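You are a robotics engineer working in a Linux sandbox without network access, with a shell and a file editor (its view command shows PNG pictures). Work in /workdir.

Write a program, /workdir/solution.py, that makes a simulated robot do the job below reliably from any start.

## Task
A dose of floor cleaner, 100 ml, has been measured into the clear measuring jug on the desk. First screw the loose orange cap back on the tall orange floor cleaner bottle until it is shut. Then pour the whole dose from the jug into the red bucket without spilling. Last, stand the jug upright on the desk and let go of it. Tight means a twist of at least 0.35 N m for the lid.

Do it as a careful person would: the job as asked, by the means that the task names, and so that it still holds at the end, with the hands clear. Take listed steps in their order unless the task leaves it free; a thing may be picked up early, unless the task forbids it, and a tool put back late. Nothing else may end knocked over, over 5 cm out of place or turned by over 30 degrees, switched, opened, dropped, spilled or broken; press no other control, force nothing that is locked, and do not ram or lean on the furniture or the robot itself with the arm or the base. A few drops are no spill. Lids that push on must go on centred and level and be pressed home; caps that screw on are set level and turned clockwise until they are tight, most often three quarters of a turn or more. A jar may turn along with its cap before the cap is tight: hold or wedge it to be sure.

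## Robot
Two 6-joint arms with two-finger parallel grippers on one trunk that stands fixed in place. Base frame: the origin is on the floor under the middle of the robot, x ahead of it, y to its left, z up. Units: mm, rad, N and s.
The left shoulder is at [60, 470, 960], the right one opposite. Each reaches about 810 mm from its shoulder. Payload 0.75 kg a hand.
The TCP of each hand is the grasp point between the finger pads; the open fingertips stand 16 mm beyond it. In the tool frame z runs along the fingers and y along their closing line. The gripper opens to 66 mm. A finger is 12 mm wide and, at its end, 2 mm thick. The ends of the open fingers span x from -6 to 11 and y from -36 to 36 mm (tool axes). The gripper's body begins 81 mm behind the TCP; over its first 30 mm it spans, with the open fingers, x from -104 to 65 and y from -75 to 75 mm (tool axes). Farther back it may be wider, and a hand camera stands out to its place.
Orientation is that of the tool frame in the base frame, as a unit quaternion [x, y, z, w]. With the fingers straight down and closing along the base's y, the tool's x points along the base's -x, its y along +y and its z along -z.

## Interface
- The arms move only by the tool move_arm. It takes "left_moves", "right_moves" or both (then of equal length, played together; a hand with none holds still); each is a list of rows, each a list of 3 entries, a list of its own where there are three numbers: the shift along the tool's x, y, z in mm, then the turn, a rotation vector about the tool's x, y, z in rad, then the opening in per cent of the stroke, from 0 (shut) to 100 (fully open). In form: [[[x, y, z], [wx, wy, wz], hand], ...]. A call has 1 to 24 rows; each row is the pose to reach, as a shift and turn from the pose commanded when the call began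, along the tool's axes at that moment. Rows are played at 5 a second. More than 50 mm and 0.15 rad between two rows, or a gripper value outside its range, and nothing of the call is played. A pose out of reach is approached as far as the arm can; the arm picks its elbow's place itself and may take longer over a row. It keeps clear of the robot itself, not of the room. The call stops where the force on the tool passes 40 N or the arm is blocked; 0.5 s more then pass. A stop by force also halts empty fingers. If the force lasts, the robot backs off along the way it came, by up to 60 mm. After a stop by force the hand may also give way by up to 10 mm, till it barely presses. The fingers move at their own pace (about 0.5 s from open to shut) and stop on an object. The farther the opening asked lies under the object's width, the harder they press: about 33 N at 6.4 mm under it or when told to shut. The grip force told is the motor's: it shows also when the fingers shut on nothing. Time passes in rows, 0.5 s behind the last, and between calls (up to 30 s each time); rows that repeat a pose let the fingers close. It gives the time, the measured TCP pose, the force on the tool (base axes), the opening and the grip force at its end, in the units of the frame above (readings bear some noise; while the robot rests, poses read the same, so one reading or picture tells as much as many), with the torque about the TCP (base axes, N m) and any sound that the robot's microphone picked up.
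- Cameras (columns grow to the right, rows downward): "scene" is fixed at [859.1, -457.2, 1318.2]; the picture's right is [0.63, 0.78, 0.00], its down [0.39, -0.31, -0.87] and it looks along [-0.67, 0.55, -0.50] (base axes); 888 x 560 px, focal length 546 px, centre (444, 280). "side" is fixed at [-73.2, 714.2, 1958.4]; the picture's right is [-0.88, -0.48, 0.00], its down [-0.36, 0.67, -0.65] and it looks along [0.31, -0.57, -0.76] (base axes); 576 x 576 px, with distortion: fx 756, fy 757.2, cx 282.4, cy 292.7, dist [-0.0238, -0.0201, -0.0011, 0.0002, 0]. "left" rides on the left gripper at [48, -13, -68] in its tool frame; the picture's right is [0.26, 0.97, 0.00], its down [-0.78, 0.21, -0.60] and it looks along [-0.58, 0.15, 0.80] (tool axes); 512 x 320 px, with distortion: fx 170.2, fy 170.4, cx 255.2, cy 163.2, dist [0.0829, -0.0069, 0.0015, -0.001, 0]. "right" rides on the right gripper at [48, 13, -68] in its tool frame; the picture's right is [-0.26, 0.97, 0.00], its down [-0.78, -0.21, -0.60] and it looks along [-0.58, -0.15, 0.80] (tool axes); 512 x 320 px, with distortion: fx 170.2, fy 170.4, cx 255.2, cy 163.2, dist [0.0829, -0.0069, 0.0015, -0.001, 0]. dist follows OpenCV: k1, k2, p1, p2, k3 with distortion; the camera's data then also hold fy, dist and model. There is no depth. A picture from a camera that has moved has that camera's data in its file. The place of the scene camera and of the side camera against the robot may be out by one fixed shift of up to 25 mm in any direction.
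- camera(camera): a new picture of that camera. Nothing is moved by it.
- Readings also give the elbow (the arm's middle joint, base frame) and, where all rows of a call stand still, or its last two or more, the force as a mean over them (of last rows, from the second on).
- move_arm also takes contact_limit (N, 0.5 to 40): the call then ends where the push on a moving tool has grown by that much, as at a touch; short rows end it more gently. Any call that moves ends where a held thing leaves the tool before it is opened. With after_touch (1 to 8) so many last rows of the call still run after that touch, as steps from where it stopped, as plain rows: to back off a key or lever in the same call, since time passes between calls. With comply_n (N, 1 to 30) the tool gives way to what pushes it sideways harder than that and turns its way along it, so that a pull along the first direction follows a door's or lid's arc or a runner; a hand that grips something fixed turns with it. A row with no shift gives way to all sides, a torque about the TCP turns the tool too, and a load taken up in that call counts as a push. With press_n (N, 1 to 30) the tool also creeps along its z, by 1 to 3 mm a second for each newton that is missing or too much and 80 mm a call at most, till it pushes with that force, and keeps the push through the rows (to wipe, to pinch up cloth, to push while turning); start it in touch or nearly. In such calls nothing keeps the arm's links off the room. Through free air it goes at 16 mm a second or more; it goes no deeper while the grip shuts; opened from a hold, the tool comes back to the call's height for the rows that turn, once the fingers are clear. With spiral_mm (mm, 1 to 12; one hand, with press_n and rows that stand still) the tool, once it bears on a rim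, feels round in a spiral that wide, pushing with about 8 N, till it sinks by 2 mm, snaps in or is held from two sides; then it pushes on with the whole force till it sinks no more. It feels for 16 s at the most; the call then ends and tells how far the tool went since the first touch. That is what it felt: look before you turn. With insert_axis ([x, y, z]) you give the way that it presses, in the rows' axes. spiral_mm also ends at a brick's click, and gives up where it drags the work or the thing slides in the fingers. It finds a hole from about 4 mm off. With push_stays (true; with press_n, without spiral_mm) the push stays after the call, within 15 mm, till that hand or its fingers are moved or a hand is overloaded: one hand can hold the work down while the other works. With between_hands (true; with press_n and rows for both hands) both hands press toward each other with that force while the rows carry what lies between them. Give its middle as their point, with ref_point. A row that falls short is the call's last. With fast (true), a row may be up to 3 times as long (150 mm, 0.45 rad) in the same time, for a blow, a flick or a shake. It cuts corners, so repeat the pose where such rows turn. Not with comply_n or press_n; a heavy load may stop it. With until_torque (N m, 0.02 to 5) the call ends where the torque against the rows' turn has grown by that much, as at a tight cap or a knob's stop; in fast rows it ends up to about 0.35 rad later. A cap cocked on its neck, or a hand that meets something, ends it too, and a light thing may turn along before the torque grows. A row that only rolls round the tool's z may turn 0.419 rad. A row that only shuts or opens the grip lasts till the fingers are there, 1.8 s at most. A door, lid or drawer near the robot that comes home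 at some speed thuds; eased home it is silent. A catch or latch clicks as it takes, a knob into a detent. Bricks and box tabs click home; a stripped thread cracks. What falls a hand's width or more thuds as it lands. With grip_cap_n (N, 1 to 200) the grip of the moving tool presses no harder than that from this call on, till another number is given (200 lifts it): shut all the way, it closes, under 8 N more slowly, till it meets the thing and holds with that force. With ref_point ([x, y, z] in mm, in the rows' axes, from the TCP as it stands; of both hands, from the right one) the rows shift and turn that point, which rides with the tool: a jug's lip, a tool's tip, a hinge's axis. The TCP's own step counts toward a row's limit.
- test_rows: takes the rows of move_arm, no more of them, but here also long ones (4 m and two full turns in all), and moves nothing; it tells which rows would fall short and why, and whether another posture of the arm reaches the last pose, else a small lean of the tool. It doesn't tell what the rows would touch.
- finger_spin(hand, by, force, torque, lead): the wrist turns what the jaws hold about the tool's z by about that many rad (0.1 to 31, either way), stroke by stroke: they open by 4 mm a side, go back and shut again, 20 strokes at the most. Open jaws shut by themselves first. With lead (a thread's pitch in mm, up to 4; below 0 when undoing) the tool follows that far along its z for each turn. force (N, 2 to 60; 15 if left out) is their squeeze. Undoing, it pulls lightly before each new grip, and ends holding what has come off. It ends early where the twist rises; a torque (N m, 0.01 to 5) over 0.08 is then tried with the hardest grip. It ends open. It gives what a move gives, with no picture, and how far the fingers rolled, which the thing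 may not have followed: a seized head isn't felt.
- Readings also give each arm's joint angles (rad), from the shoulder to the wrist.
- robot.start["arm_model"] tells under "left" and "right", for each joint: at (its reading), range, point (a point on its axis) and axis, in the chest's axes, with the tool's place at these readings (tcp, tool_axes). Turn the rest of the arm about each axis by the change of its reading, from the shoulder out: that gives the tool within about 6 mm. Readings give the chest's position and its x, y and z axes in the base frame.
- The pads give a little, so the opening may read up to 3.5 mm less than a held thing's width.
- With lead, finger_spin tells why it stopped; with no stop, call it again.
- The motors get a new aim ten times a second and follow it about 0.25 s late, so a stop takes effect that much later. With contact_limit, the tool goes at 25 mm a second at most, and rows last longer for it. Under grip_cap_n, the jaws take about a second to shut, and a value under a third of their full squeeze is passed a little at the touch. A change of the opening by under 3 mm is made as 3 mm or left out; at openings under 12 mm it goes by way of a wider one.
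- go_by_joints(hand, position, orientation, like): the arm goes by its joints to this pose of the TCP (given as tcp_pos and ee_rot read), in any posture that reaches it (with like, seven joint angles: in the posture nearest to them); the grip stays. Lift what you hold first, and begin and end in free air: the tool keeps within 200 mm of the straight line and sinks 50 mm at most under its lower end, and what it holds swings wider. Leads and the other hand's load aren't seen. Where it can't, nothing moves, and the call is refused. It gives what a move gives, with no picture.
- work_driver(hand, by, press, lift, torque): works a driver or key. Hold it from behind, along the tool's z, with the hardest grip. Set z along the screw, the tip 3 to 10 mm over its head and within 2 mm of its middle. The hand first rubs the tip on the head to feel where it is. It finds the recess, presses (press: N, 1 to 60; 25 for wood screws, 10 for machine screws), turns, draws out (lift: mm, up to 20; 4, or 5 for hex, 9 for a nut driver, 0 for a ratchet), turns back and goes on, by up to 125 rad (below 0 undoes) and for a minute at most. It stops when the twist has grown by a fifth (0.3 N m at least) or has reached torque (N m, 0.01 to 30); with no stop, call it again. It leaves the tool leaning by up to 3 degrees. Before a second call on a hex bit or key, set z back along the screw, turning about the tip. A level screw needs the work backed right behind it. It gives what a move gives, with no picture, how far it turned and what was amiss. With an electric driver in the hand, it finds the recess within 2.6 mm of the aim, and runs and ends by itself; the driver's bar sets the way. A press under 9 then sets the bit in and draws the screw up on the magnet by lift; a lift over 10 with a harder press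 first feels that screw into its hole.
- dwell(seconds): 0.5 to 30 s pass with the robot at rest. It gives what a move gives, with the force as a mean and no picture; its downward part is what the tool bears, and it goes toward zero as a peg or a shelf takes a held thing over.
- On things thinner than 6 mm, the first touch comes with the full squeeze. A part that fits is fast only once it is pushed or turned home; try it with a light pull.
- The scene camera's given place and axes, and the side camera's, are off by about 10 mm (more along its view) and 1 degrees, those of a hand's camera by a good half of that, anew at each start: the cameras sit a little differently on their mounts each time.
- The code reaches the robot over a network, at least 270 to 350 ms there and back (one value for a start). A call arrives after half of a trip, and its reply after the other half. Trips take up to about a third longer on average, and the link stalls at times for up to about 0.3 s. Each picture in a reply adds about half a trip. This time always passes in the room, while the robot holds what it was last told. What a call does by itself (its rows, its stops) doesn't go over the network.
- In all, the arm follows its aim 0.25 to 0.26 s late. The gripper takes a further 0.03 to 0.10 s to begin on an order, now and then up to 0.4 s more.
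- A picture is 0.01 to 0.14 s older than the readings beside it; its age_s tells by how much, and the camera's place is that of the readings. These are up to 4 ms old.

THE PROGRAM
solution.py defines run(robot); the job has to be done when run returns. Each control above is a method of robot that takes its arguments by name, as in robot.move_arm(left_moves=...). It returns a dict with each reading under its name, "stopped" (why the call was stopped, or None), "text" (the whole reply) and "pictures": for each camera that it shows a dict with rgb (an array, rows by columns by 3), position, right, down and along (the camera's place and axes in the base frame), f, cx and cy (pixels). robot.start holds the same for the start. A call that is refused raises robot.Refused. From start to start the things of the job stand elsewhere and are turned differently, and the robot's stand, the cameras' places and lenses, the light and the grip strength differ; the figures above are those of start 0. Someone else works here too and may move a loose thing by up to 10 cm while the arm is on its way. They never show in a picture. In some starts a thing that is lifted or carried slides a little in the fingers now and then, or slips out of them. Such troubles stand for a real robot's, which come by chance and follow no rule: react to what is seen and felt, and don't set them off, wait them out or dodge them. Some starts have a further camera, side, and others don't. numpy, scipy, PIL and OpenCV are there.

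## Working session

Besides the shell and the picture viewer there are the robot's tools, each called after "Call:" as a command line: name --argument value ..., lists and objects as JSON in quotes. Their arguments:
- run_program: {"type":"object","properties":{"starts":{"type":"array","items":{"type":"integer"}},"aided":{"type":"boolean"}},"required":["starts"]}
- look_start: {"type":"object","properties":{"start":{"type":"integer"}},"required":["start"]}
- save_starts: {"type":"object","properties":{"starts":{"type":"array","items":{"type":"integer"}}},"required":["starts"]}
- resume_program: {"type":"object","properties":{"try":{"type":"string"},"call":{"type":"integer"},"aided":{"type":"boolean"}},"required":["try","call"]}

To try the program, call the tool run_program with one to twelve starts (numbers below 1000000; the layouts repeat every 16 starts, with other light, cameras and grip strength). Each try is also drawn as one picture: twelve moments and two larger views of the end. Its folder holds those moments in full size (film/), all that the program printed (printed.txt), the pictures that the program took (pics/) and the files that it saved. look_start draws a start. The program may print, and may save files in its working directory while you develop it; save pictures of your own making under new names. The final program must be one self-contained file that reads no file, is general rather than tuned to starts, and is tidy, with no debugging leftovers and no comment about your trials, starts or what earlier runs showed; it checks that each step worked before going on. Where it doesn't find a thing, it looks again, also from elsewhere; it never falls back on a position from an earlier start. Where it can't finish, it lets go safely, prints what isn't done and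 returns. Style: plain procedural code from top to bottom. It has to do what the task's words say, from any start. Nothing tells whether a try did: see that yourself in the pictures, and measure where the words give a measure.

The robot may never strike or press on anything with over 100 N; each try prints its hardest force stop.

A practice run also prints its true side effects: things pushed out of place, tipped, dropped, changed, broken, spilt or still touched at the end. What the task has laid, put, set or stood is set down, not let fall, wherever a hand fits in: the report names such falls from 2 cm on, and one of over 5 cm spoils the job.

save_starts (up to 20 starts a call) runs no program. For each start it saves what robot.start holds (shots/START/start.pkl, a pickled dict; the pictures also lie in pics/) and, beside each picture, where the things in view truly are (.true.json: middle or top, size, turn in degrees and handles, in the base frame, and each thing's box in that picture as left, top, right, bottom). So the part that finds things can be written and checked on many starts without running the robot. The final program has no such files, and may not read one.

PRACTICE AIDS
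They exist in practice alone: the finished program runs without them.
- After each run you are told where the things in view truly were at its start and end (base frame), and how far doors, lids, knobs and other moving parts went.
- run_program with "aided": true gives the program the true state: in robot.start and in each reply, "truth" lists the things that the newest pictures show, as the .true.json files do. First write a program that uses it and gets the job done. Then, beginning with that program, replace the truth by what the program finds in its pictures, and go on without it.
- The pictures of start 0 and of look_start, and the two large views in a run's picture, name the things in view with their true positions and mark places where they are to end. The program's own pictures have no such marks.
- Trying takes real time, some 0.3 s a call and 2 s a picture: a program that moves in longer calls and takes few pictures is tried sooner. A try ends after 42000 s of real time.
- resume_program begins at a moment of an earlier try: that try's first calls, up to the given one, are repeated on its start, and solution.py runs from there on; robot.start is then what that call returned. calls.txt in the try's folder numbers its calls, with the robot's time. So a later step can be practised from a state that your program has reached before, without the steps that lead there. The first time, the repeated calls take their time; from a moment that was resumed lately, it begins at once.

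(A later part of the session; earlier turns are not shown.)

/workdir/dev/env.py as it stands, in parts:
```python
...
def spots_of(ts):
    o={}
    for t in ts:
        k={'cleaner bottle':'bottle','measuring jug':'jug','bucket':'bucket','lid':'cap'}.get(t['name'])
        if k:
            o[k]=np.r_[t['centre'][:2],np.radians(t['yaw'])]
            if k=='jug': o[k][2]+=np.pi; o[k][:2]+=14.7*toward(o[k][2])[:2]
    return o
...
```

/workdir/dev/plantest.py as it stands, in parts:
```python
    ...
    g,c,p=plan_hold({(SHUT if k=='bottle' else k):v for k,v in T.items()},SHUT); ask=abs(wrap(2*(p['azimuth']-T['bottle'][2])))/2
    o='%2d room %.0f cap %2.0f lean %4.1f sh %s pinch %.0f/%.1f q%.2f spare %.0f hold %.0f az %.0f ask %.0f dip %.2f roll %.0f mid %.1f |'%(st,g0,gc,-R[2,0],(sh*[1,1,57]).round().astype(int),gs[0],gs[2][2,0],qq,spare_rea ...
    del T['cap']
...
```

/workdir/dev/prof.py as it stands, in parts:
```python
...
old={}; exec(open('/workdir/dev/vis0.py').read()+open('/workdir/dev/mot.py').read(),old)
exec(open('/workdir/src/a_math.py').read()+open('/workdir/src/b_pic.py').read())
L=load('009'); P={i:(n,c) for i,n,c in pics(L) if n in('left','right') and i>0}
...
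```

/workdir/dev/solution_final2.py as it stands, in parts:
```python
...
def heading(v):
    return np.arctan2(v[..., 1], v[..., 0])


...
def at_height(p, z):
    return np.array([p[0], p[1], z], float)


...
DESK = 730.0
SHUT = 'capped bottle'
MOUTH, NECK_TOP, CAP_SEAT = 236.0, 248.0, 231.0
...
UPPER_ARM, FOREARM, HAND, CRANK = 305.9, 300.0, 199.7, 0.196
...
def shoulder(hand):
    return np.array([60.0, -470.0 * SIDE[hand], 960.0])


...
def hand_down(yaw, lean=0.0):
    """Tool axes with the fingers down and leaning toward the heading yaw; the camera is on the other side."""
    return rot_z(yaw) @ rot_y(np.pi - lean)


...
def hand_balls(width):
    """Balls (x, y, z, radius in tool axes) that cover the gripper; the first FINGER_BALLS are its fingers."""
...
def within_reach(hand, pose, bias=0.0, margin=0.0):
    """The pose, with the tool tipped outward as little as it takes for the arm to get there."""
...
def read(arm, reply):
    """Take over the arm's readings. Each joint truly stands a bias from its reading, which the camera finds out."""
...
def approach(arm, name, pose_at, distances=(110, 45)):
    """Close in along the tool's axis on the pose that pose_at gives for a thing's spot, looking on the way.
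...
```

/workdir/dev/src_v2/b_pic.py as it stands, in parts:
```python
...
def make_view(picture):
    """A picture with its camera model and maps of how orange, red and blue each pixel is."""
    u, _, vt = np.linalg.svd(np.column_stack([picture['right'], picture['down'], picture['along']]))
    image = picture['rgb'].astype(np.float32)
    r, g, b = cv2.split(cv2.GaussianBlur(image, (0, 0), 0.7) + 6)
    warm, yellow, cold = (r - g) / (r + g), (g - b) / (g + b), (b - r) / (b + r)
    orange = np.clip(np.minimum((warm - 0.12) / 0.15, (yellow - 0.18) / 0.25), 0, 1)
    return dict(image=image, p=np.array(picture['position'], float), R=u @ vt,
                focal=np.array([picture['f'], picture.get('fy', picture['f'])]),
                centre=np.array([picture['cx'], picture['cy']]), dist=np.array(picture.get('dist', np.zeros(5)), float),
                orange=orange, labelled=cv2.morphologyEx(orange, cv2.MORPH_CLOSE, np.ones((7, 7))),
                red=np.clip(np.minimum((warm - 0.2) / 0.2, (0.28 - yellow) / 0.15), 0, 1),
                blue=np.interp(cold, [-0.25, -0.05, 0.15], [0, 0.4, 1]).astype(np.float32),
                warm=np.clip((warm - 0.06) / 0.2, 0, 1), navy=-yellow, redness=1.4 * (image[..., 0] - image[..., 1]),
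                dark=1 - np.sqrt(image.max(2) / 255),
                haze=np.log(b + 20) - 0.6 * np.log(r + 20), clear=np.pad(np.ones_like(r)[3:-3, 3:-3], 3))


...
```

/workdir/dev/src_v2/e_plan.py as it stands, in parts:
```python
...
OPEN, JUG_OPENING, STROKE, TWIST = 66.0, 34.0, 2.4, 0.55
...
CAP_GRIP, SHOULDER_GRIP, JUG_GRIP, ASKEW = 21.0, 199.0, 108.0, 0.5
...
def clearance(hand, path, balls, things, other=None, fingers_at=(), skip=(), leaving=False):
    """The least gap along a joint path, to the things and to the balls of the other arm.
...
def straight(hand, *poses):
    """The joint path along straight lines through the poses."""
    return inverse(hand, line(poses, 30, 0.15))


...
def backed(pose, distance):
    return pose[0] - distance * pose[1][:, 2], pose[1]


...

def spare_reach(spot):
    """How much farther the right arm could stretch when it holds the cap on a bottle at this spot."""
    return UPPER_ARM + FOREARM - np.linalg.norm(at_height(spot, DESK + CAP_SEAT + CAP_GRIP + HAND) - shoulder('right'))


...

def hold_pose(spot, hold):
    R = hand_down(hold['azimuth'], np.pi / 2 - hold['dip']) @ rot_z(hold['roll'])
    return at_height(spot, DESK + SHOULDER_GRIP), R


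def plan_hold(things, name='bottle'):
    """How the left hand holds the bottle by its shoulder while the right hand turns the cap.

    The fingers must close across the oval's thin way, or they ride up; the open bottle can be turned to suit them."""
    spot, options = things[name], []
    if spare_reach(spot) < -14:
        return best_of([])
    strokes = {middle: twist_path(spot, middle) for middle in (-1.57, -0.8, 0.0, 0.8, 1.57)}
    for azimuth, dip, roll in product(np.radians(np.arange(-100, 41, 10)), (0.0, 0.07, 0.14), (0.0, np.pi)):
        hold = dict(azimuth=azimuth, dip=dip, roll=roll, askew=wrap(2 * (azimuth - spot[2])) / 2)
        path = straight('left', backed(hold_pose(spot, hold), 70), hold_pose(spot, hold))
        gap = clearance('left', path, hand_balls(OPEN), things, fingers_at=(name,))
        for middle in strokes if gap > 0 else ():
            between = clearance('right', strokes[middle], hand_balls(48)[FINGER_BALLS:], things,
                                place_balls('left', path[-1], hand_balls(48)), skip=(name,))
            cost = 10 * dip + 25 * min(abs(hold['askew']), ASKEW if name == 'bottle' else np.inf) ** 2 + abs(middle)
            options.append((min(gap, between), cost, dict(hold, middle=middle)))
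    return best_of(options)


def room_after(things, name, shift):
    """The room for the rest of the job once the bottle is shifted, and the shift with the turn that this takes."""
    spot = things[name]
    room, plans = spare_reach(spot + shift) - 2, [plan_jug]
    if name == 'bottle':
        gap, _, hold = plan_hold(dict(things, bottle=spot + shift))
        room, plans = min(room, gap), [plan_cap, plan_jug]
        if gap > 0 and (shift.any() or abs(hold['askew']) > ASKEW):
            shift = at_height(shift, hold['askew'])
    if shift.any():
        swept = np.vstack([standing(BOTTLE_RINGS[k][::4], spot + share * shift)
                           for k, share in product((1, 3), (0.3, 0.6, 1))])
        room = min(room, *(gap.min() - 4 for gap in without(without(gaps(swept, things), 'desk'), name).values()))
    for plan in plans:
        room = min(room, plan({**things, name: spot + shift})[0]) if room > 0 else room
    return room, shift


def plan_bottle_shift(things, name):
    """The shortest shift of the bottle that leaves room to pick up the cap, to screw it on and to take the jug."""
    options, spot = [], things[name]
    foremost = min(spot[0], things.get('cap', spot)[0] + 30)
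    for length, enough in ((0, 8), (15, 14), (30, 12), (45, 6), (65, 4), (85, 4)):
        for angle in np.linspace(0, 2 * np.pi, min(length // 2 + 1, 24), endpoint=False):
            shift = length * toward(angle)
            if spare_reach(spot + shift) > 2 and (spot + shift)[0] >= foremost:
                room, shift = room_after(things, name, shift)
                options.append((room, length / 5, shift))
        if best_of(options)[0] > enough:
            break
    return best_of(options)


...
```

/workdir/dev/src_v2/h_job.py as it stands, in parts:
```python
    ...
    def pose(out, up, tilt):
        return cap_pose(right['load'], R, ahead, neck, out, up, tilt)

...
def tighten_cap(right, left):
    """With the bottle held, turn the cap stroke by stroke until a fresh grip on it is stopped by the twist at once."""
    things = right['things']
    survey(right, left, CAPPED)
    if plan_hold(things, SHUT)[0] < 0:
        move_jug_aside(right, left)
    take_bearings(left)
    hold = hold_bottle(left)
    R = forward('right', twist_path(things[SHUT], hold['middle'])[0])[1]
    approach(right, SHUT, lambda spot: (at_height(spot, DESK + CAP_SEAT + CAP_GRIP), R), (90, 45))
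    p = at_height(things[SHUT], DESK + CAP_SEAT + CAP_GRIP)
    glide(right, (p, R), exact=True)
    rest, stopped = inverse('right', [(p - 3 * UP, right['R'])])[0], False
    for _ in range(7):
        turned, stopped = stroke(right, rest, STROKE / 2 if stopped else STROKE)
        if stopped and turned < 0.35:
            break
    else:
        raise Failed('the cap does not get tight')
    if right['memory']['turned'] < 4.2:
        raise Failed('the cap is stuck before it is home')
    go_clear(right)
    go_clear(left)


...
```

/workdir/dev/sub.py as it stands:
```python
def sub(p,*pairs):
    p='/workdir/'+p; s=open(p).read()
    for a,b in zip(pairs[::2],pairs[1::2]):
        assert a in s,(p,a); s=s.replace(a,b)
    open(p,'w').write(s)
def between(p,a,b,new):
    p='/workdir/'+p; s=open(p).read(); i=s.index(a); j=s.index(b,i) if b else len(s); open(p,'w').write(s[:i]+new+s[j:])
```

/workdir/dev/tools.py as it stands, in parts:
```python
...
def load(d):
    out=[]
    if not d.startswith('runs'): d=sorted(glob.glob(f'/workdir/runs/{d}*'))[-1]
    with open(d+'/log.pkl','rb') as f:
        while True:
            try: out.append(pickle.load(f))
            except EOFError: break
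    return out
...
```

View /workdir/dev/v.png

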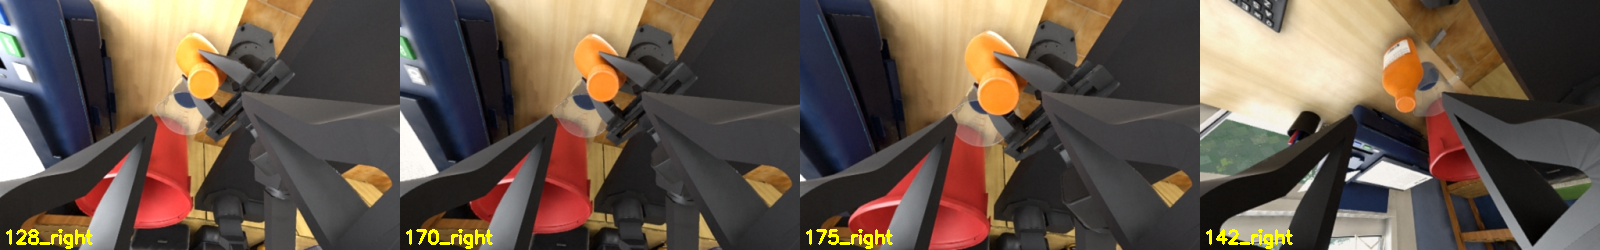

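```bash
cd /workdir && cat > dev/burnt.py <<'E'
import cv2,numpy as np,glob
def maps(f):
    im=cv2.imread(f)[...,::-1].astype(np.float32); r,g,b=cv2.split(cv2.GaussianBlur(im,(0,0),.7)+6)
    warm,yellow=(r-g)/(r+g),(g-b)/(g+b)
    old=np.clip(np.minimum((warm-.12)/.15,(yellow-.18)/.25),0,1)
    w=warm+np.clip((r-252)/6,0,1)*np.clip(yellow-.26,0,1)
    new=np.clip(np.minimum((w-.12)/.15,(yellow-.18)/.25),0,1)
    return im,old,new
res=[]
for run in sorted(glob.glob('runs/039*')+glob.glob('runs/04[129]*')+glob.glob('runs/050*')):
    best=max(((float(((lambda m:m[2]-m[1])(maps(f))>.25).sum()),f) for f in sorted(glob.glob(run+'/pics/*.png'))[::2]))
    res.append(best)
res.sort(reverse=True); print([(int(a),f[5:]) for a,f in res[:8]],np.median([a for a,f in res]))
ims=[]
for f in [f for _,f in res[:5]]+['runs/050_start7009/pics/128_right.png']:
    im,o,n=maps(f); ims.append(np.vstack([cv2.resize(x,(300,188),interpolation=cv2.INTER_AREA) for x in (im,np.dstack([n,o,o])*255)]))
cv2.imwrite('dev/v.png',np.hstack(ims)[...,::-1])
E
python3 dev/burnt.py
```

```text
[(3239, '042_start5006/pics/071_scene.png'), (2777, '042_start5010/pics/173_right.png'), (2398, '042_start5004/pics/003_side.png'), (2274, '039_start105/pics/000_scene.png'), (2178, '050_start7013/pics/124_right.png'), (2078, '049_start6007/pics/130_right.png'), (1940, '041_start108/pics/180_right.png'), (1839, '050_start7009/pics/175_right.png')] 705.5[ WARN:0@33.318] global loadsave.cpp:1063 imwrite_ Unsupported depth image for selected encoder is fallbacked to CV_8U.
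```

View /workdir/dev/v.png

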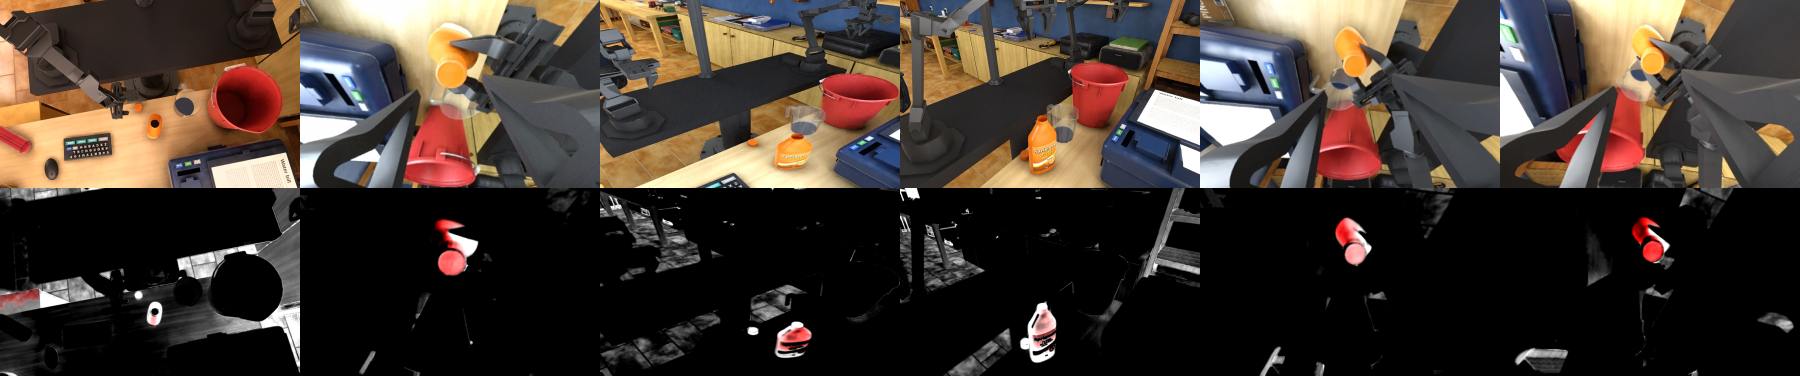

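```bash
cd /workdir && rm -rf dev/src_v3 && cp -r src dev/src_v3 && python3 - <<'E'
exec(open('dev/sub.py').read())
sub('src/b_pic.py','''    orange = np.clip(''','''    warm += np.clip((r - 252) / 6, 0, 1) * np.clip(yellow - 0.26, 0, 1)  # overexposed orange looks yellow
    orange = np.clip(''')
between('src/e_plan.py','def spare_reach(spot):','def hold_pose(','''def spare_reach(hand, pose):
    """How much farther an arm could stretch from this pose. It is less sure than a clearance, and counts half."""
    return (UPPER_ARM + FOREARM - np.linalg.norm(backed(pose, HAND)[0] - shoulder(hand))) / 2


def twist_pose(spot):
    p = at_height(spot, DESK + CAP_SEAT + CAP_GRIP)
    return p, hand_down(heading(p - shoulder('right')))


def twist_path(spot, middle):
    """The right arm's joint path for a clockwise stroke on the cap, with its last joint passing through middle."""
    q = straight('right', within_reach('right', twist_pose(spot), margin=0.07))[0]
    return np.array([np.r_[q[:5], middle + roll] for roll in np.linspace(-STROKE / 2, STROKE / 2, 9)])


''')
sub('src/e_plan.py',"    if spare_reach(spot) < -14:","    if spare_reach('right', twist_pose(spot)) < -7:",
'''        path = straight('left', backed(hold_pose(spot, hold), 70), hold_pose(spot, hold))
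        gap = clearance('left', path, hand_balls(OPEN), things, fingers_at=(name,))
''','''        pose = hold_pose(spot, hold)
        path = straight('left', backed(pose, 70), pose)
        gap = min(clearance('left', path, hand_balls(OPEN), things, fingers_at=(name,)), spare_reach('left', pose))
''',"room, plans = spare_reach(spot + shift) - 2, [plan_jug]","room, plans = spare_reach('right', twist_pose(spot + shift)), [plan_jug]",
"if spare_reach(spot + shift) > 2 and","if spare_reach('right', twist_pose(spot + shift)) > 2 and")
sub('src/h_job.py',"""    approach(right, SHUT, lambda spot: (at_height(spot, DESK + CAP_SEAT + CAP_GRIP), R), (90, 45))
    p = at_height(things[SHUT], DESK + CAP_SEAT + CAP_GRIP)
""","""    approach(right, SHUT, lambda spot: (twist_pose(spot)[0], R), (90, 45))
    p = twist_pose(things[SHUT])[0]
""")
sub('dev/plantest.py',"spare_reach(T['bottle']),g,","2*spare_reach('right',twist_pose(T['bottle'])),2*spare_reach('left',hold_pose(T['bottle'],p)),g,","spare %.0f hold","spare %.0f/%.0f hold")
E
sed -n '/^def spare_reach/,/^def plan_hold/p' src/e_plan.py | grep -c def; python3 dev/plantest.py | cut -c1-175; python3 - <<'E'
import sys; sys.path.insert(0,'/workdir/dev')
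from env import *
out=[]
for run in sorted(glob.glob('runs/03[2-8]*')):
    try: L=load(run)
    except Exception: continue
    P=[t['centre'] for n,kw,o in L if isinstance(o,dict) for t in o.get('truth') or [] if t['name']=='cleaner bottle']
    if P: out.append((round(float(np.linalg.norm(np.subtract(P[-1],P[0])))),run[5:]))
print(sorted(out)[-6:])
E
```

```text
5
 0 room 15 cap 31 lean  0.0 sh [ 0  0 31] pinch 30/-0.2 q1.36 spare 69/30 hold 15 az -20 ask 0 dip 0.00 roll 3 mid 0.0 | pours 46 R20 -0.20 gap 20 29 room 0.40 q0.91 1.1s
 1 room 11 cap 24 lean -0.2 sh [0 0 0] pinch 30/-0.2 q1.38 spare 67/112 hold 16 az -20 ask 2 dip 0.07 roll 0 mid 0.0 | pours -46 R20 0.20 gap 11 15 room 0.08 q0.87 1.1s
 2 room 9 cap  9 lean -0.4 sh [-15 -42 -10] pinch 30/-0.5 q1.22 spare 18/45 hold 22 az -10 ask 0 dip 0.00 roll 3 mid 0.0 | pours -112 R20 -0.20 gap 19 26 room 0.26 q0.75 5.3s
 3 room 16 cap 35 lean  0.2 sh [0 0 0] pinch 30/-0.2 q1.28 spare 49/79 hold 23 az -30 ask 13 dip 0.07 roll 3 mid 0.0 | pours 68 R20 -0.20 gap 16 23 room 0.28 q0.78 1.4s
 4 room 13 cap 22 lean -0.4 sh [-15 -42  12] pinch 30/-0.5 q1.28 spare 27/69 hold 26 az -40 ask 0 dip 0.07 roll 3 mid 0.0 | pours 46 R20 -0.00 gap 26 26 room 0.17 q0.67 8.1s
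 5 room 12 cap 29 lean  0.2 sh [0 0 0] pinch 30/-0.2 q1.30 spare 54/81 hold 25 az -30 ask 4 dip 0.07 roll 3 mid 0.0 | pours -112 R20 -0.35 gap 12 12 room 0.29 q0.79 1.4s
8.588902919491886 [ 0. 80.  0.] -0.8028514559173916 0.6123595237731934
 6 room 8 cap 30 lean  0.2 sh [-11 -11  27] pinch 30/-0.2 q1.38 spare 81/27 hold 8 az -20 ask 0 dip 0.14 roll 0 mid 0.0 | pours -46 R20 0.20 gap 22 22 room 0.06 q0.75 18.1s
 7 room 15 cap 28 lean  0.4 sh [-11 -11   9] pinch 30/-0.3 q1.18 spare 29/82 hold 26 az -20 ask 0 dip 0.07 roll 3 mid 0.0 | pours -112 R20 -0.00 gap 18 21 room 0.15 q0.64 6.3s
 8 room 11 cap 35 lean  0.4 sh [  0   0 -89] pinch 30/-0.4 q1.21 spare 23/83 hold 26 az -20 ask 0 dip 0.07 roll 3 mid 0.0 | pours 46 R20 -0.00 gap 27 30 room 0.31 q0.81 1.4s
 9 room 12 cap 12 lean  0.4 sh [11 28 82] pinch 29/-0.0 q1.57 spare 139/29 hold 15 az -30 ask 0 dip 0.07 roll 0 mid 0.0 | pours 68 R20 -0.35 gap 17 20 room 0.13 q0.63 14.9s
10 room 20 cap 33 lean  0.2 sh [ 0  0 81] pinch 30/-0.3 q1.24 spare 41/44 hold 22 az -20 ask 0 dip 0.00 roll 3 mid 0.0 | pours 46 R20 -0.20 gap 20 26 room 0.21 q0.71 1.6s
11 room 14 cap 20 lean  0.2 sh [-28 -11  63] pinch 28/-0.4 q1.30 spare 63/32 hold 14 az -20 ask 0 dip 0.07 roll 0 mid 0.0 | pours -132 R20 0.20 gap 21 21 room 0.06 q0.55 11.1s
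12 room 14 cap 29 lean  0.2 sh [-45   6  77] pinch 21/-0.6 q1.21 spare 27/31 hold 15 az -40 ask 0 dip 0.07 roll 0 mid 0.0 | pours 46 R20 -0.20 gap 20 23 room 0.11 q0.61 5.6s
13 room 12 cap 17 lean  0.0 sh [  0   0 -79] pinch 30/-0.0 q1.51 spare 126/39 hold 12 az -40 ask 0 dip 0.07 roll 0 mid 0.0 | pours 68 R20 -0.35 gap 17 21 room 0.12 q0.61 1.6s
14 room 16 cap 25 lean  0.4 sh [-21 -21  11] pinch 30/-0.4 q1.24 spare 32/109 hold 26 az -30 ask 0 dip 0.07 roll 3 mid 0.0 | pours 46 R20 -0.00 gap 26 28 room 0.31 q0.81 6.6s
15 room 20 cap 22 lean  0.4 sh [ 15   0 -86] pinch 28/-0.1 q1.27 spare 73/46 hold 23 az -30 ask 0 dip 0.00 roll 3 mid 0.0 | pours 46 R20 -0.20 gap 20 26 room 0.21 q0.71 5.5s
[(44, '036_start2'), (50, '038_start18'), (51, '032_start2'), (51, '032_start4'), (63, '034_start6'), (293, '037_start18')]
```

```bash
cd /workdir && python3 - <<'E'
exec(open('dev/sub.py').read())
sub('src/e_plan.py','''    """How much farther an arm could stretch from this pose. It is less sure than a clearance, and counts half."""
    return (UPPER_ARM + FOREARM - np.linalg.norm(backed(pose, HAND)[0] - shoulder(hand))) / 2
''','''    """How much farther an arm could stretch from this pose."""
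    return UPPER_ARM + FOREARM - np.linalg.norm(backed(pose, HAND)[0] - shoulder(hand))
''',"twist_pose(spot)) < -7:","twist_pose(spot)) < -14:",
'''    """The room for the rest of the job once the bottle is shifted, and the shift with the turn that this takes."""
''','''    """The room for the rest of the job once the bottle is shifted, and the shift with the turn that this takes.

    A straight arm cannot turn the cap about its axis, so half of its spare reach counts as room too."""
''',
"room, plans = spare_reach('right', twist_pose(spot + shift)), [plan_jug]","room, plans = spare_reach('right', twist_pose(spot + shift)) / 2, [plan_jug]",
"twist_pose(spot + shift)) > 2 and","twist_pose(spot + shift)) > 4 and")
sub('dev/plantest.py',"2*spare_reach('right'","spare_reach('right'","2*spare_reach('left'","spare_reach('left'")
E
python3 dev/plantest.py | cut -c1-175; cat dev/stress.py
```

```text
 0 room 17 cap 31 lean  0.0 sh [ 0  0 31] pinch 30/-0.2 q1.36 spare 69/30 hold 16 az -20 ask 0 dip 0.00 roll 3 mid 0.0 | pours 46 R20 -0.20 gap 20 29 room 0.40 q0.91 1.1s
 1 room 11 cap 24 lean -0.2 sh [0 0 0] pinch 30/-0.2 q1.38 spare 67/112 hold 16 az -20 ask 2 dip 0.07 roll 0 mid 0.0 | pours -46 R20 0.20 gap 11 15 room 0.08 q0.87 1.0s
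 2 room 9 cap  9 lean -0.4 sh [-15 -42 -10] pinch 30/-0.5 q1.22 spare 18/45 hold 26 az -10 ask 0 dip 0.07 roll 3 mid 0.0 | pours -112 R20 -0.20 gap 19 26 room 0.26 q0.75 5.1s
 3 room 16 cap 35 lean  0.2 sh [0 0 0] pinch 30/-0.2 q1.28 spare 49/79 hold 23 az -30 ask 13 dip 0.07 roll 3 mid 0.0 | pours 68 R20 -0.20 gap 16 23 room 0.28 q0.78 1.3s
 4 room 13 cap 22 lean -0.4 sh [-15 -42  12] pinch 30/-0.5 q1.28 spare 27/69 hold 26 az -40 ask 0 dip 0.07 roll 3 mid 0.0 | pours 46 R20 -0.00 gap 26 26 room 0.17 q0.67 7.7s
 5 room 12 cap 29 lean  0.2 sh [0 0 0] pinch 30/-0.2 q1.30 spare 54/81 hold 25 az -30 ask 4 dip 0.07 roll 3 mid 0.0 | pours -112 R20 -0.35 gap 12 12 room 0.29 q0.79 1.3s
8.588902919491886 [ 0. 80.  0.] -0.8028514559173916 0.6268417835235596
 6 room 16 cap 26 lean  0.0 sh [-21 -21  27] pinch 30/-0.2 q1.38 spare 95/21 hold 16 az -20 ask 0 dip 0.07 roll 0 mid 0.0 | pours -46 R20 0.20 gap 22 22 room 0.06 q0.75 10.6s
 7 room 15 cap 28 lean  0.4 sh [-11 -11   9] pinch 30/-0.3 q1.18 spare 29/82 hold 26 az -20 ask 0 dip 0.07 roll 3 mid 0.0 | pours -112 R20 -0.00 gap 18 21 room 0.15 q0.64 6.5s
 8 room 11 cap 35 lean  0.4 sh [  0   0 -89] pinch 30/-0.4 q1.21 spare 23/83 hold 26 az -20 ask 0 dip 0.07 roll 3 mid 0.0 | pours 46 R20 -0.00 gap 27 30 room 0.31 q0.81 1.4s
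 9 room 17 cap 21 lean  0.0 sh [38 23 82] pinch 30/-0.0 q1.49 spare 123/18 hold 16 az -30 ask 0 dip 0.07 roll 0 mid 0.0 | pours 68 R20 -0.35 gap 17 20 room 0.13 q0.63 15.6s
10 room 20 cap 33 lean  0.2 sh [ 0  0 81] pinch 30/-0.3 q1.24 spare 41/44 hold 26 az -20 ask 0 dip 0.07 roll 3 mid 0.0 | pours 46 R20 -0.20 gap 20 26 room 0.21 q0.71 1.8s
11 room 19 cap 28 lean  0.4 sh [-21 -21  63] pinch 29/-0.3 q1.27 spare 64/20 hold 19 az -20 ask 0 dip 0.00 roll 3 mid 0.0 | pours -132 R20 0.20 gap 21 21 room 0.06 q0.55 11.7s
12 room 17 cap 30 lean  0.2 sh [-41 -18  67] pinch 30/-0.5 q1.23 spare 37/17 hold 16 az -50 ask 0 dip 0.07 roll 0 mid 0.0 | pours 46 R20 -0.20 gap 20 23 room 0.11 q0.61 5.9s
13 room 17 cap 17 lean  0.0 sh [  0   0 -69] pinch 30/-0.0 q1.51 spare 126/17 hold 17 az -30 ask 0 dip 0.14 roll 3 mid 0.0 | pours 68 R20 -0.35 gap 17 21 room 0.12 q0.61 1.8s
14 room 16 cap 25 lean  0.4 sh [-21 -21  11] pinch 30/-0.4 q1.24 spare 32/109 hold 26 az -30 ask 0 dip 0.07 roll 3 mid 0.0 | pours 46 R20 -0.00 gap 26 28 room 0.31 q0.81 7.8s
15 room 20 cap 22 lean  0.4 sh [ 15   0 -86] pinch 28/-0.1 q1.27 spare 73/46 hold 26 az -30 ask 0 dip 0.07 roll 3 mid 0.0 | pours 46 R20 -0.20 gap 20 26 room 0.21 q0.71 5.4s
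# stress.py make | builds dev/moved.pkl: layouts after make_room with one thing moved at random
exec(open('/workdir/dev/env.py').read())
def apart(T):
    """least gap between the things' own posts"""
    o=np.inf
    for n,s in T.items():
        for along,hs,rs in POSTS[n]:
            lo=0 if len(hs)>1 or n=='cap' else hs[0]
            P=np.vstack([ring(np.interp(z,hs,rs),DESK+z,n=24) for z in np.linspace(lo,hs[-1],6)])+at_height(s,0)+along*toward(s[2])
            g=gaps(P,without(T,n)); o=min(o,*(g[k].min() for k in T if k!=n))
    return o
def ready(st):
    T=layout(st); g,_,sh=plan_bottle_shift(T,'bottle')
    if g<4: T['jug']=T['jug']+plan_jug_shift(T)[2]['shift']; g,_,sh=plan_bottle_shift(T,'bottle')
    T['bottle']=T['bottle']+sh; return T
if sys.argv[1:]==['make']:
    rng=np.random.default_rng(1); out=[]
    for st in range(16):
        T0=layout(st); T1=ready(st); edge=CAPS[st][0]-30; T1[SHUT]=T1.pop('bottle'); del T1['cap']
        for stage,T,names in (('A',T0,('bucket','jug','bottle','cap')),('C',T1,('bucket','jug',SHUT))):
            for n in names:
                k=0
                for _ in range(200):
                    d=np.r_[rng.uniform(40,100)*toward(rng.uniform(0,7))[:2],rng.uniform(-.3,.3)]; M={**T,n:T[n]+d}
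                    r=dict(bucket=100,jug=48,cap=20).get(n,45)
                    back=max(s[0]+(150 if m=='bucket' else 110) for m,s in T0.items())
                    if apart(M)>5 and edge+r<M[n][0]<back-r+(20 if n=='bucket' else 0):
                        out.append((st,stage,n,d,M)); k+=1
                        if k==(12 if n=='bucket' and stage=='C' else 3): break
    pickle.dump(out,open('/workdir/dev/moved.pkl','wb')); print(len(out))
```

```bash
cd /workdir && python3 - <<'E'
exec(open('dev/sub.py').read())
sub('src/e_plan.py',"""        gap = min(clearance('left', path, hand_balls(OPEN), things, fingers_at=(name,)), spare_reach('left', pose))
""","""        gap = clearance('left', path, hand_balls(OPEN), things, fingers_at=(name,))
        gap = min(gap, 0.7 * spare_reach('left', pose))
""")
E
python3 dev/plantest.py | cut -c1-112 | sed -n '3p;8p;11p;13,15p'; dev/build.sh dev/log.py dev/wrap.py; awk 'length>120' src/*.py | wc -l
```

```text
 2 room 9 cap  9 lean -0.4 sh [-15 -42 -10] pinch 30/-0.5 q1.22 spare 18/45 hold 26 az -10 ask 0 dip 0.07 roll 3
 6 room 14 cap 26 lean  0.0 sh [-21 -21  27] pinch 30/-0.2 q1.38 spare 95/20 hold 14 az -20 ask 0 dip 0.00 roll 
 9 room 12 cap 12 lean  0.4 sh [11 28 82] pinch 29/-0.0 q1.57 spare 139/29 hold 16 az -30 ask 0 dip 0.07 roll 0 
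11 room 12 cap 35 lean  0.2 sh [-11  11  73] pinch 20/-0.3 q1.23 spare 38/19 hold 12 az -10 ask 0 dip 0.07 roll 
12 room 14 cap 32 lean -0.2 sh [-45  -6  77] pinch 27/-0.6 q1.21 spare 34/20 hold 14 az -40 ask 0 dip 0.00 roll 
13 room 12 cap 17 lean  0.0 sh [  0   0 -69] pinch 30/-0.0 q1.51 spare 126/18 hold 12 az -30 ask 0 dip 0.00 roll
0
```

Call:
run_program --starts '[7004,7020,7010,7012,7015,7019]'

```text
start 7004: the program ran to its end; ended at 530 s after 293 calls; force stops 0; side effects: none; picture: runs/053_start7004/film.png
truly, at the start (base frame, mm): cleaner bottle middle [539.0, -165.0, 854.0], turned 63.0 degrees; measuring jug middle [395.0, 40.0, 802.0], turned 180.0 degrees; bucket middle [450.0, 240.0, 862.0], turned -90.0 degrees; office desk top [450.0, 80.0, 730.0], turned -90.0 degrees; bucket handle middle [326.0, 240.0, 968.0], turned to 93.0 degrees (shut 93.0, open -93.0)
truly, at the end (base frame, mm): cleaner bottle middle [511.0, -161.0, 854.0], turned 140.0 degrees; measuring jug middle [404.0, 41.0, 802.0], turned 172.0 degrees; bucket middle [461.0, 211.0, 862.0], turned -93.0 degrees; office desk top [450.0, 80.0, 730.0], turned -90.0 degrees; bucket handle middle [337.0, 218.0, 968.0], turned to 93.0 degrees (shut 93.0, open -93.0); lid middle [511.0, -161.0, 970.0], turned -39.0 degrees
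truly, parts that move: bucket handle turns from 93 (shut) to -93 (open) degrees: 93 at the start, 93 to 93 on the way, 93 at the end; printer scan key slides from 0 (shut) to 2 (open) mm: -0 at the start, -0 to -0 on the way, -0 at the end; printer copy key slides from 0 (shut) to 2 (open) mm: -0 at the start, -0 to -0 on the way, -0 at the end; keyboard space key slides from 0 (shut) to 2 (open) mm: -0 at the start, -0 to -0 on the way, -0 at the end; keyboard z key slides from 0 (shut) to 2 (open) mm: -0 at the start, -0 to -0 on the way, -0 at the end; keyboard x key slides from 0 (shut) to 2 (open) mm: -0 at the start, -0 to -0 on the way, -0 at the end; printer power key slides from 0 (shut) to 2 (open) mm: -0 at the start, -0 to -0 on the way, -0 at the end; ink hatch turns from 0 (shut) to 95 (open) degrees: -0 at the start, -0 to -0 on the way, -0 at the end
 bottle#21 w33.7; f21; cap#62 w38.1; f13; f11; hook True #114
 2.39 2.35 0.20!Trouble in pouring the dose: the bucket has been moved.
 jug#229 w3.6; -4/-0.005 -7/0.001 -4/0.002 0/-0.014 1/-0.048 11/-0.070 f13;The cap is tight, the dose is in the bucket and the jug stands on the desk.

start 7020: the program ran to its end; ended at 522 s after 278 calls; force stops 0; side effects: none; picture: runs/053_start7020/film.png
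truly, at the start (base frame, mm): cleaner bottle middle [539.0, -165.0, 854.0], turned 63.0 degrees; measuring jug middle [395.0, 40.0, 802.0], turned 180.0 degrees; bucket middle [450.0, 240.0, 862.0], turned -90.0 degrees; office desk top [450.0, 80.0, 730.0], turned -90.0 degrees; bucket handle middle [326.0, 240.0, 968.0], turned to 93.0 degrees (shut 93.0, open -93.0)
truly, at the end (base frame, mm): cleaner bottle middle [509.0, -166.0, 854.0], turned 132.0 degrees; measuring jug middle [403.0, 42.0, 802.0], turned 174.0 degrees; bucket middle [450.0, 240.0, 862.0], turned -90.0 degrees; office desk top [450.0, 80.0, 730.0], turned -90.0 degrees; bucket handle middle [326.0, 240.0, 968.0], turned to 93.0 degrees (shut 93.0, open -93.0); lid middle [509.0, -166.0, 970.0], turned -119.0 degrees
truly, parts that move: bucket handle turns from 93 (shut) to -93 (open) degrees: 93 at the start, 93 to 93 on the way, 93 at the end; printer scan key slides from 0 (shut) to 2 (open) mm: -0 at the start, -0 to -0 on the way, -0 at the end; printer copy key slides from 0 (shut) to 2 (open) mm: -0 at the start, -0 to -0 on the way, -0 at the end; printer power key slides from 0 (shut) to 2 (open) mm: -0 at the start, -0 to -0 on the way, -0 at the end; keyboard space key slides from 0 (shut) to 2 (open) mm: -0 at the start, -0 to -0 on the way, -0 at the end; ink hatch turns from 0 (shut) to 95 (open) degrees: -0 at the start, -0 to -0 on the way, -0 at the end; keyboard z key slides from 0 (shut) to 2 (open) mm: -0 at the start, -0 to -0 on the way, -0 at the end; keyboard a key slides from 0 (shut) to 2 (open) mm: -0 at the start, -0 to -0 on the way, -0 at the end
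 bottle#22 w33.6; f14; cap#67 w38.1; f12; f9; hook True #116
 2.39 2.39 1.52! 0.04! jug#216 w3.5; -5/0.024 -7/0.027 -5/0.034 -4/0.008 2/-0.026 10/-0.050 f12;The cap is tight, the dose is in the bucket and the jug stands on the desk.

start 7010: the program ran to its end; ended at 577 s after 329 calls; force stops 1, the hardest at 40 N; side effects: none; picture: runs/053_start7010/film.png
truly, at the start (base frame, mm): cleaner bottle middle [465.0, -48.0, 854.0], turned 180.0 degrees; measuring jug middle [429.0, 66.0, 802.0], turned 4.0 degrees; bucket middle [450.0, 290.0, 862.0], turned -90.0 degrees; office desk top [450.0, 130.0, 730.0], turned -90.0 degrees; bucket handle middle [326.0, 290.0, 968.0], turned to 93.0 degrees (shut 93.0, open -93.0); keyboard mail key middle [478.0, -476.0, 746.0], slid to -0.0 (shut 0.0, open 2.0)
truly, at the end (base frame, mm): cleaner bottle middle [438.0, -91.0, 854.0], turned 177.0 degrees; measuring jug middle [435.0, 67.0, 802.0], turned -2.0 degrees; bucket middle [450.0, 290.0, 862.0], turned -90.0 degrees; office desk top [450.0, 130.0, 730.0], turned -90.0 degrees; bucket handle middle [326.0, 290.0, 968.0], turned to 93.0 degrees (shut 93.0, open -93.0)
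truly, parts that move: bucket handle turns from 93 (shut) to -93 (open) degrees: 93 at the start, 93 to 93 on the way, 93 at the end; keyboard mail key slides from 0 (shut) to 2 (open) mm: -0 at the start, -0 to -0 on the way, -0 at the end; printer scan key slides from 0 (shut) to 2 (open) mm: -0 at the start, -0 to -0 on the way, -0 at the end; printer copy key slides from 0 (shut) to 2 (open) mm: -0 at the start, -0 to -0 on the way, -0 at the end; keyboard space key slides from 0 (shut) to 2 (open) mm: -0 at the start, -0 to -0 on the way, -0 at the end; keyboard z key slides from 0 (shut) to 2 (open) mm: -0 at the start, -0 to -0 on the way, -0 at the end; printer power key slides from 0 (shut) to 2 (open) mm: -0 at the start, -0 to -0 on the way, -0 at the end; keyboard x key slides from 0 (shut) to 2 (open) mm: -0 at the start, -0 to -0 on the way, -0 at the end
 bottle#20 w32.7; f13; cap#64 w38.0; f12; f10; hook True #112
 2.40 !169 the force on the tool ; 2.24! 0.05! capped bottle#210 w38.4; f12; jug#262 w3.8; -5/0.031 -4/0.035 -2/0.047 -4/0.029 1/-0.023 4/-0.070 f12;The cap is tight, the dose is in the bucket and the jug stands on the desk.

start 7012: the program ran to its end; ended at 522 s after 286 calls; force stops 0; side effects: none; picture: runs/053_start7012/film.png
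truly, at the start (base frame, mm): cleaner bottle middle [487.0, -86.0, 854.0], turned -52.0 degrees; measuring jug middle [395.0, 90.0, 802.0], turned 180.0 degrees; bucket middle [450.0, 290.0, 862.0], turned -90.0 degrees; office desk top [450.0, 130.0, 730.0], turned -90.0 degrees; bucket handle middle [326.0, 290.0, 968.0], turned to 93.0 degrees (shut 93.0, open -93.0); keyboard mail key middle [478.0, -476.0, 746.0], slid to -0.0 (shut 0.0, open 2.0)
truly, at the end (base frame, mm): cleaner bottle middle [468.0, -107.0, 854.0], turned -41.0 degrees; measuring jug middle [398.0, 91.0, 802.0], turned 172.0 degrees; bucket middle [450.0, 290.0, 862.0], turned -90.0 degrees; office desk top [450.0, 130.0, 730.0], turned -90.0 degrees; bucket handle middle [326.0, 290.0, 968.0], turned to 93.0 degrees (shut 93.0, open -93.0)
truly, parts that move: bucket handle turns from 93 (shut) to -93 (open) degrees: 93 at the start, 93 to 93 on the way, 93 at the end; keyboard mail key slides from 0 (shut) to 2 (open) mm: -0 at the start, -0 to -0 on the way, -0 at the end; printer scan key slides from 0 (shut) to 2 (open) mm: -0 at the start, -0 to -0 on the way, -0 at the end; keyboard space key slides from 0 (shut) to 2 (open) mm: -0 at the start, -0 to -0 on the way, -0 at the end; printer copy key slides from 0 (shut) to 2 (open) mm: -0 at the start, -0 to -0 on the way, -0 at the end; keyboard z key slides from 0 (shut) to 2 (open) mm: -0 at the start, -0 to -0 on the way, -0 at the end; keyboard x key slides from 0 (shut) to 2 (open) mm: -0 at the start, -0 to -0 on the way, -0 at the end; keyboard a key slides from 0 (shut) to 2 (open) mm: -0 at the start, -0 to -0 on the way, -0 at the end
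 bottle#22 w33.1; f12; cap#67 w37.9; f11; f10; hook True #118
 2.39 2.37 0.38! 0.04! jug#221 w3.8; -2/0.021 -6/0.030 -1/0.036 -1/0.020 2/-0.020 13/-0.054 f12;The cap is tight, the dose is in the bucket and the jug stands on the desk.

start 7015: the program ran to its end; ended at 664 s after 308 calls; force stops 0; side effects: none; picture: runs/053_start7015/film.png
truly, at the start (base frame, mm): cleaner bottle middle [442.0, -78.0, 854.0], turned -29.0 degrees; measuring jug middle [379.0, 69.0, 802.0], turned 9.0 degrees; bucket middle [400.0, 290.0, 862.0], turned -90.0 degrees; office desk top [400.0, 130.0, 730.0], turned -90.0 degrees; bucket handle middle [276.0, 290.0, 968.0], turned to 93.0 degrees (shut 93.0, open -93.0); keyboard mail key middle [428.0, -476.0, 746.0], slid to -0.0 (shut 0.0, open 2.0); printer power key middle [607.0, 60.0, 922.0], slid to -0.0 (shut 0.0, open 2.0); keyboard print key middle [431.0, -424.0, 746.0], slid to -0.0 (shut 0.0, open 2.0); keyboard enter key middle [453.0, -484.0, 746.0], slid to -0.0 (shut 0.0, open 2.0); keyboard back key middle [455.0, -456.0, 746.0], slid to -0.0 (shut 0.0, open 2.0); keyboard m key middle [457.0, -427.0, 746.0], slid to -0.0 (shut 0.0, open 2.0); keyboard save key middle [435.0, -372.0, 746.0], slid to -0.0 (shut 0.0, open 2.0); keyboard n key middle [458.0, -408.0, 746.0], slid to -0.0 (shut 0.0, open 2.0); printer copy key middle [607.0, 24.0, 922.0], slid to -0.0 (shut 0.0, open 2.0); keyboard l key middle [474.0, -462.0, 746.0], slid to -0.0 (shut 0.0, open 2.0); keyboard k key middle [475.0, -443.0, 746.0], slid to -0.0 (shut 0.0, open 2.0)
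truly, at the end (base frame, mm): cleaner bottle middle [442.0, -79.0, 854.0], turned -23.0 degrees; measuring jug middle [365.0, 53.0, 802.0], turned 22.0 degrees; bucket middle [400.0, 290.0, 862.0], turned -90.0 degrees; office desk top [400.0, 130.0, 730.0], turned -90.0 degrees; bucket handle middle [276.0, 290.0, 968.0], turned to 93.0 degrees (shut 93.0, open -93.0)
truly, parts that move: bucket handle turns from 93 (shut) to -93 (open) degrees: 93 at the start, 93 to 93 on the way, 93 at the end; keyboard mail key slides from 0 (shut) to 2 (open) mm: -0 at the start, -0 to -0 on the way, -0 at the end; printer power key slides from 0 (shut) to 2 (open) mm: -0 at the start, -0 to -0 on the way, -0 at the end; keyboard print key slides from 0 (shut) to 2 (open) mm: -0 at the start, -0 to -0 on the way, -0 at the end; keyboard enter key slides from 0 (shut) to 2 (open) mm: -0 at the start, -0 to -0 on the way, -0 at the end; keyboard back key slides from 0 (shut) to 2 (open) mm: -0 at the start, -0 to -0 on the way, -0 at the end; keyboard m key slides from 0 (shut) to 2 (open) mm: -0 at the start, -0 to -0 on the way, -0 at the end; keyboard save key slides from 0 (shut) to 2 (open) mm: -0 at the start, -0 to -0 on the way, -0 at the end
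 cap#21 w38.1; f13; f10; hook True #63
 2.40 2.36 0.16! jug#163 w4.8; -9/-0.006 -3/-0.003 -8/-0.004 -7/0.057 2/0.003 8/-0.023 8/-0.023Trouble in pouring the dose: the jug is not empty.
 f21;Trouble in pouring the dose: the jug cannot be found.
Trouble in pouring the dose: the jug cannot be found.
Trouble in pouring the dose: the jug cannot be found.
Trouble in pouring the dose: the jug cannot be found.
Not done: pouring the dose; standing the jug on the desk

start 7019: the program ran to its end; ended at 538 s after 289 calls; force stops 1, the hardest at 40 N; side effects: none; picture: runs/053_start7019/film.png
truly, at the start (base frame, mm): cleaner bottle middle [459.0, -130.0, 854.0], turned 97.0 degrees; measuring jug middle [351.0, 1.0, 802.0], turned 1.0 degrees; bucket middle [400.0, 240.0, 862.0], turned -90.0 degrees; office desk top [400.0, 80.0, 730.0], turned -90.0 degrees; bucket handle middle [276.0, 240.0, 968.0], turned to 93.0 degrees (shut 93.0, open -93.0); keyboard print key middle [431.0, -474.0, 746.0], slid to -0.0 (shut 0.0, open 2.0); keyboard mail key middle [428.0, -526.0, 746.0], slid to -0.0 (shut 0.0, open 2.0); keyboard save key middle [435.0, -422.0, 746.0], slid to -0.0 (shut 0.0, open 2.0); keyboard m key middle [457.0, -477.0, 746.0], slid to -0.0 (shut 0.0, open 2.0); keyboard n key middle [458.0, -458.0, 746.0], slid to -0.0 (shut 0.0, open 2.0); keyboard back key middle [455.0, -506.0, 746.0], slid to -0.0 (shut 0.0, open 2.0); keyboard b key middle [460.0, -439.0, 746.0], slid to -0.0 (shut 0.0, open 2.0); keyboard enter key middle [453.0, -534.0, 746.0], slid to -0.0 (shut 0.0, open 2.0); keyboard v key middle [461.0, -420.0, 746.0], slid to -0.0 (shut 0.0, open 2.0); keyboard space key middle [438.0, -370.0, 746.0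], slid to -0.0 (shut 0.0, open 2.0); keyboard c key middle [462.0, -401.0, 746.0], slid to -0.0 (shut 0.0, open 2.0)
truly, at the end (base frame, mm): cleaner bottle middle [437.0, -143.0, 854.0], turned 159.0 degrees; measuring jug middle [354.0, -6.0, 802.0], turned -5.0 degrees; bucket middle [400.0, 240.0, 862.0], turned -90.0 degrees; office desk top [400.0, 80.0, 730.0], turned -90.0 degrees; bucket handle middle [276.0, 240.0, 968.0], turned to 93.0 degrees (shut 93.0, open -93.0); lid middle [437.0, -143.0, 970.0], turned -38.0 degrees
truly, parts that move: bucket handle turns from 93 (shut) to -93 (open) degrees: 93 at the start, 93 to 93 on the way, 93 at the end; keyboard print key slides from 0 (shut) to 2 (open) mm: -0 at the start, -0 to -0 on the way, -0 at the end; keyboard mail key slides from 0 (shut) to 2 (open) mm: -0 at the start, -0 to -0 on the way, -0 at the end; keyboard save key slides from 0 (shut) to 2 (open) mm: -0 at the start, -0 to -0 on the way, -0 at the end; keyboard m key slides from 0 (shut) to 2 (open) mm: -0 at the start, -0 to -0 on the way, -0 at the end; keyboard n key slides from 0 (shut) to 2 (open) mm: -0 at the start, -0 to -0 on the way, -0 at the end; keyboard back key slides from 0 (shut) to 2 (open) mm: -0 at the start, -0 to -0 on the way, -0 at the end; keyboard b key slides from 0 (shut) to 2 (open) mm: -0 at the start, -0 to -0 on the way, -0 at the end
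 bottle#22 w32.8; f13; cap#70 w38.5; f10; f11; hook True #119
 2.40 2.28! 0.07! jug#215 w3.6; -7/0.144 -9/0.133 -9/0.158 !224 the force on the tool ; -7/0.081 0/0.057 0/-0.112 f12;The cap is tight, the dose is in the bucket and the jug stands on the desk.
```

```bash
cd /workdir; ls runs/053_start7015/pics | grep -E "left.png" | tr '\n' ' '; python3 - <<'E'
import glob,cv2,numpy as np
fs=sorted(glob.glob('runs/053_start7015/pics/*left.png'))[-7:]
ims=[cv2.imread(f) for f in (fs[0],fs[4],fs[5],fs[6])]
sc=sorted(glob.glob('runs/053_start7015/pics/*scene.png'))
print(fs,sc[-1])
ims+= [cv2.resize(cv2.imread(f),(512,320),interpolation=cv2.INTER_AREA) for f in (sc[0],sc[-1])]
cv2.imwrite('dev/v.png',np.vstack([np.hstack(ims[:3]),np.hstack(ims[3:])]))
E
```

```text
000_left.png 094_left.png 096_left.png 101_left.png 104_left.png 175_left.png 177_left.png 183_left.png 187_left.png 194_left.png 198_left.png 201_left.png 205_left.png 208_left.png 222_left.png 239_left.png ['runs/053_start7015/pics/194_left.png', 'runs/053_start7015/pics/198_left.png', 'runs/053_start7015/pics/201_left.png', 'runs/053_start7015/pics/205_left.png', 'runs/053_start7015/pics/208_left.png', 'runs/053_start7015/pics/222_left.png', 'runs/053_start7015/pics/239_left.png'] runs/053_start7015/pics/332_scene.png
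```

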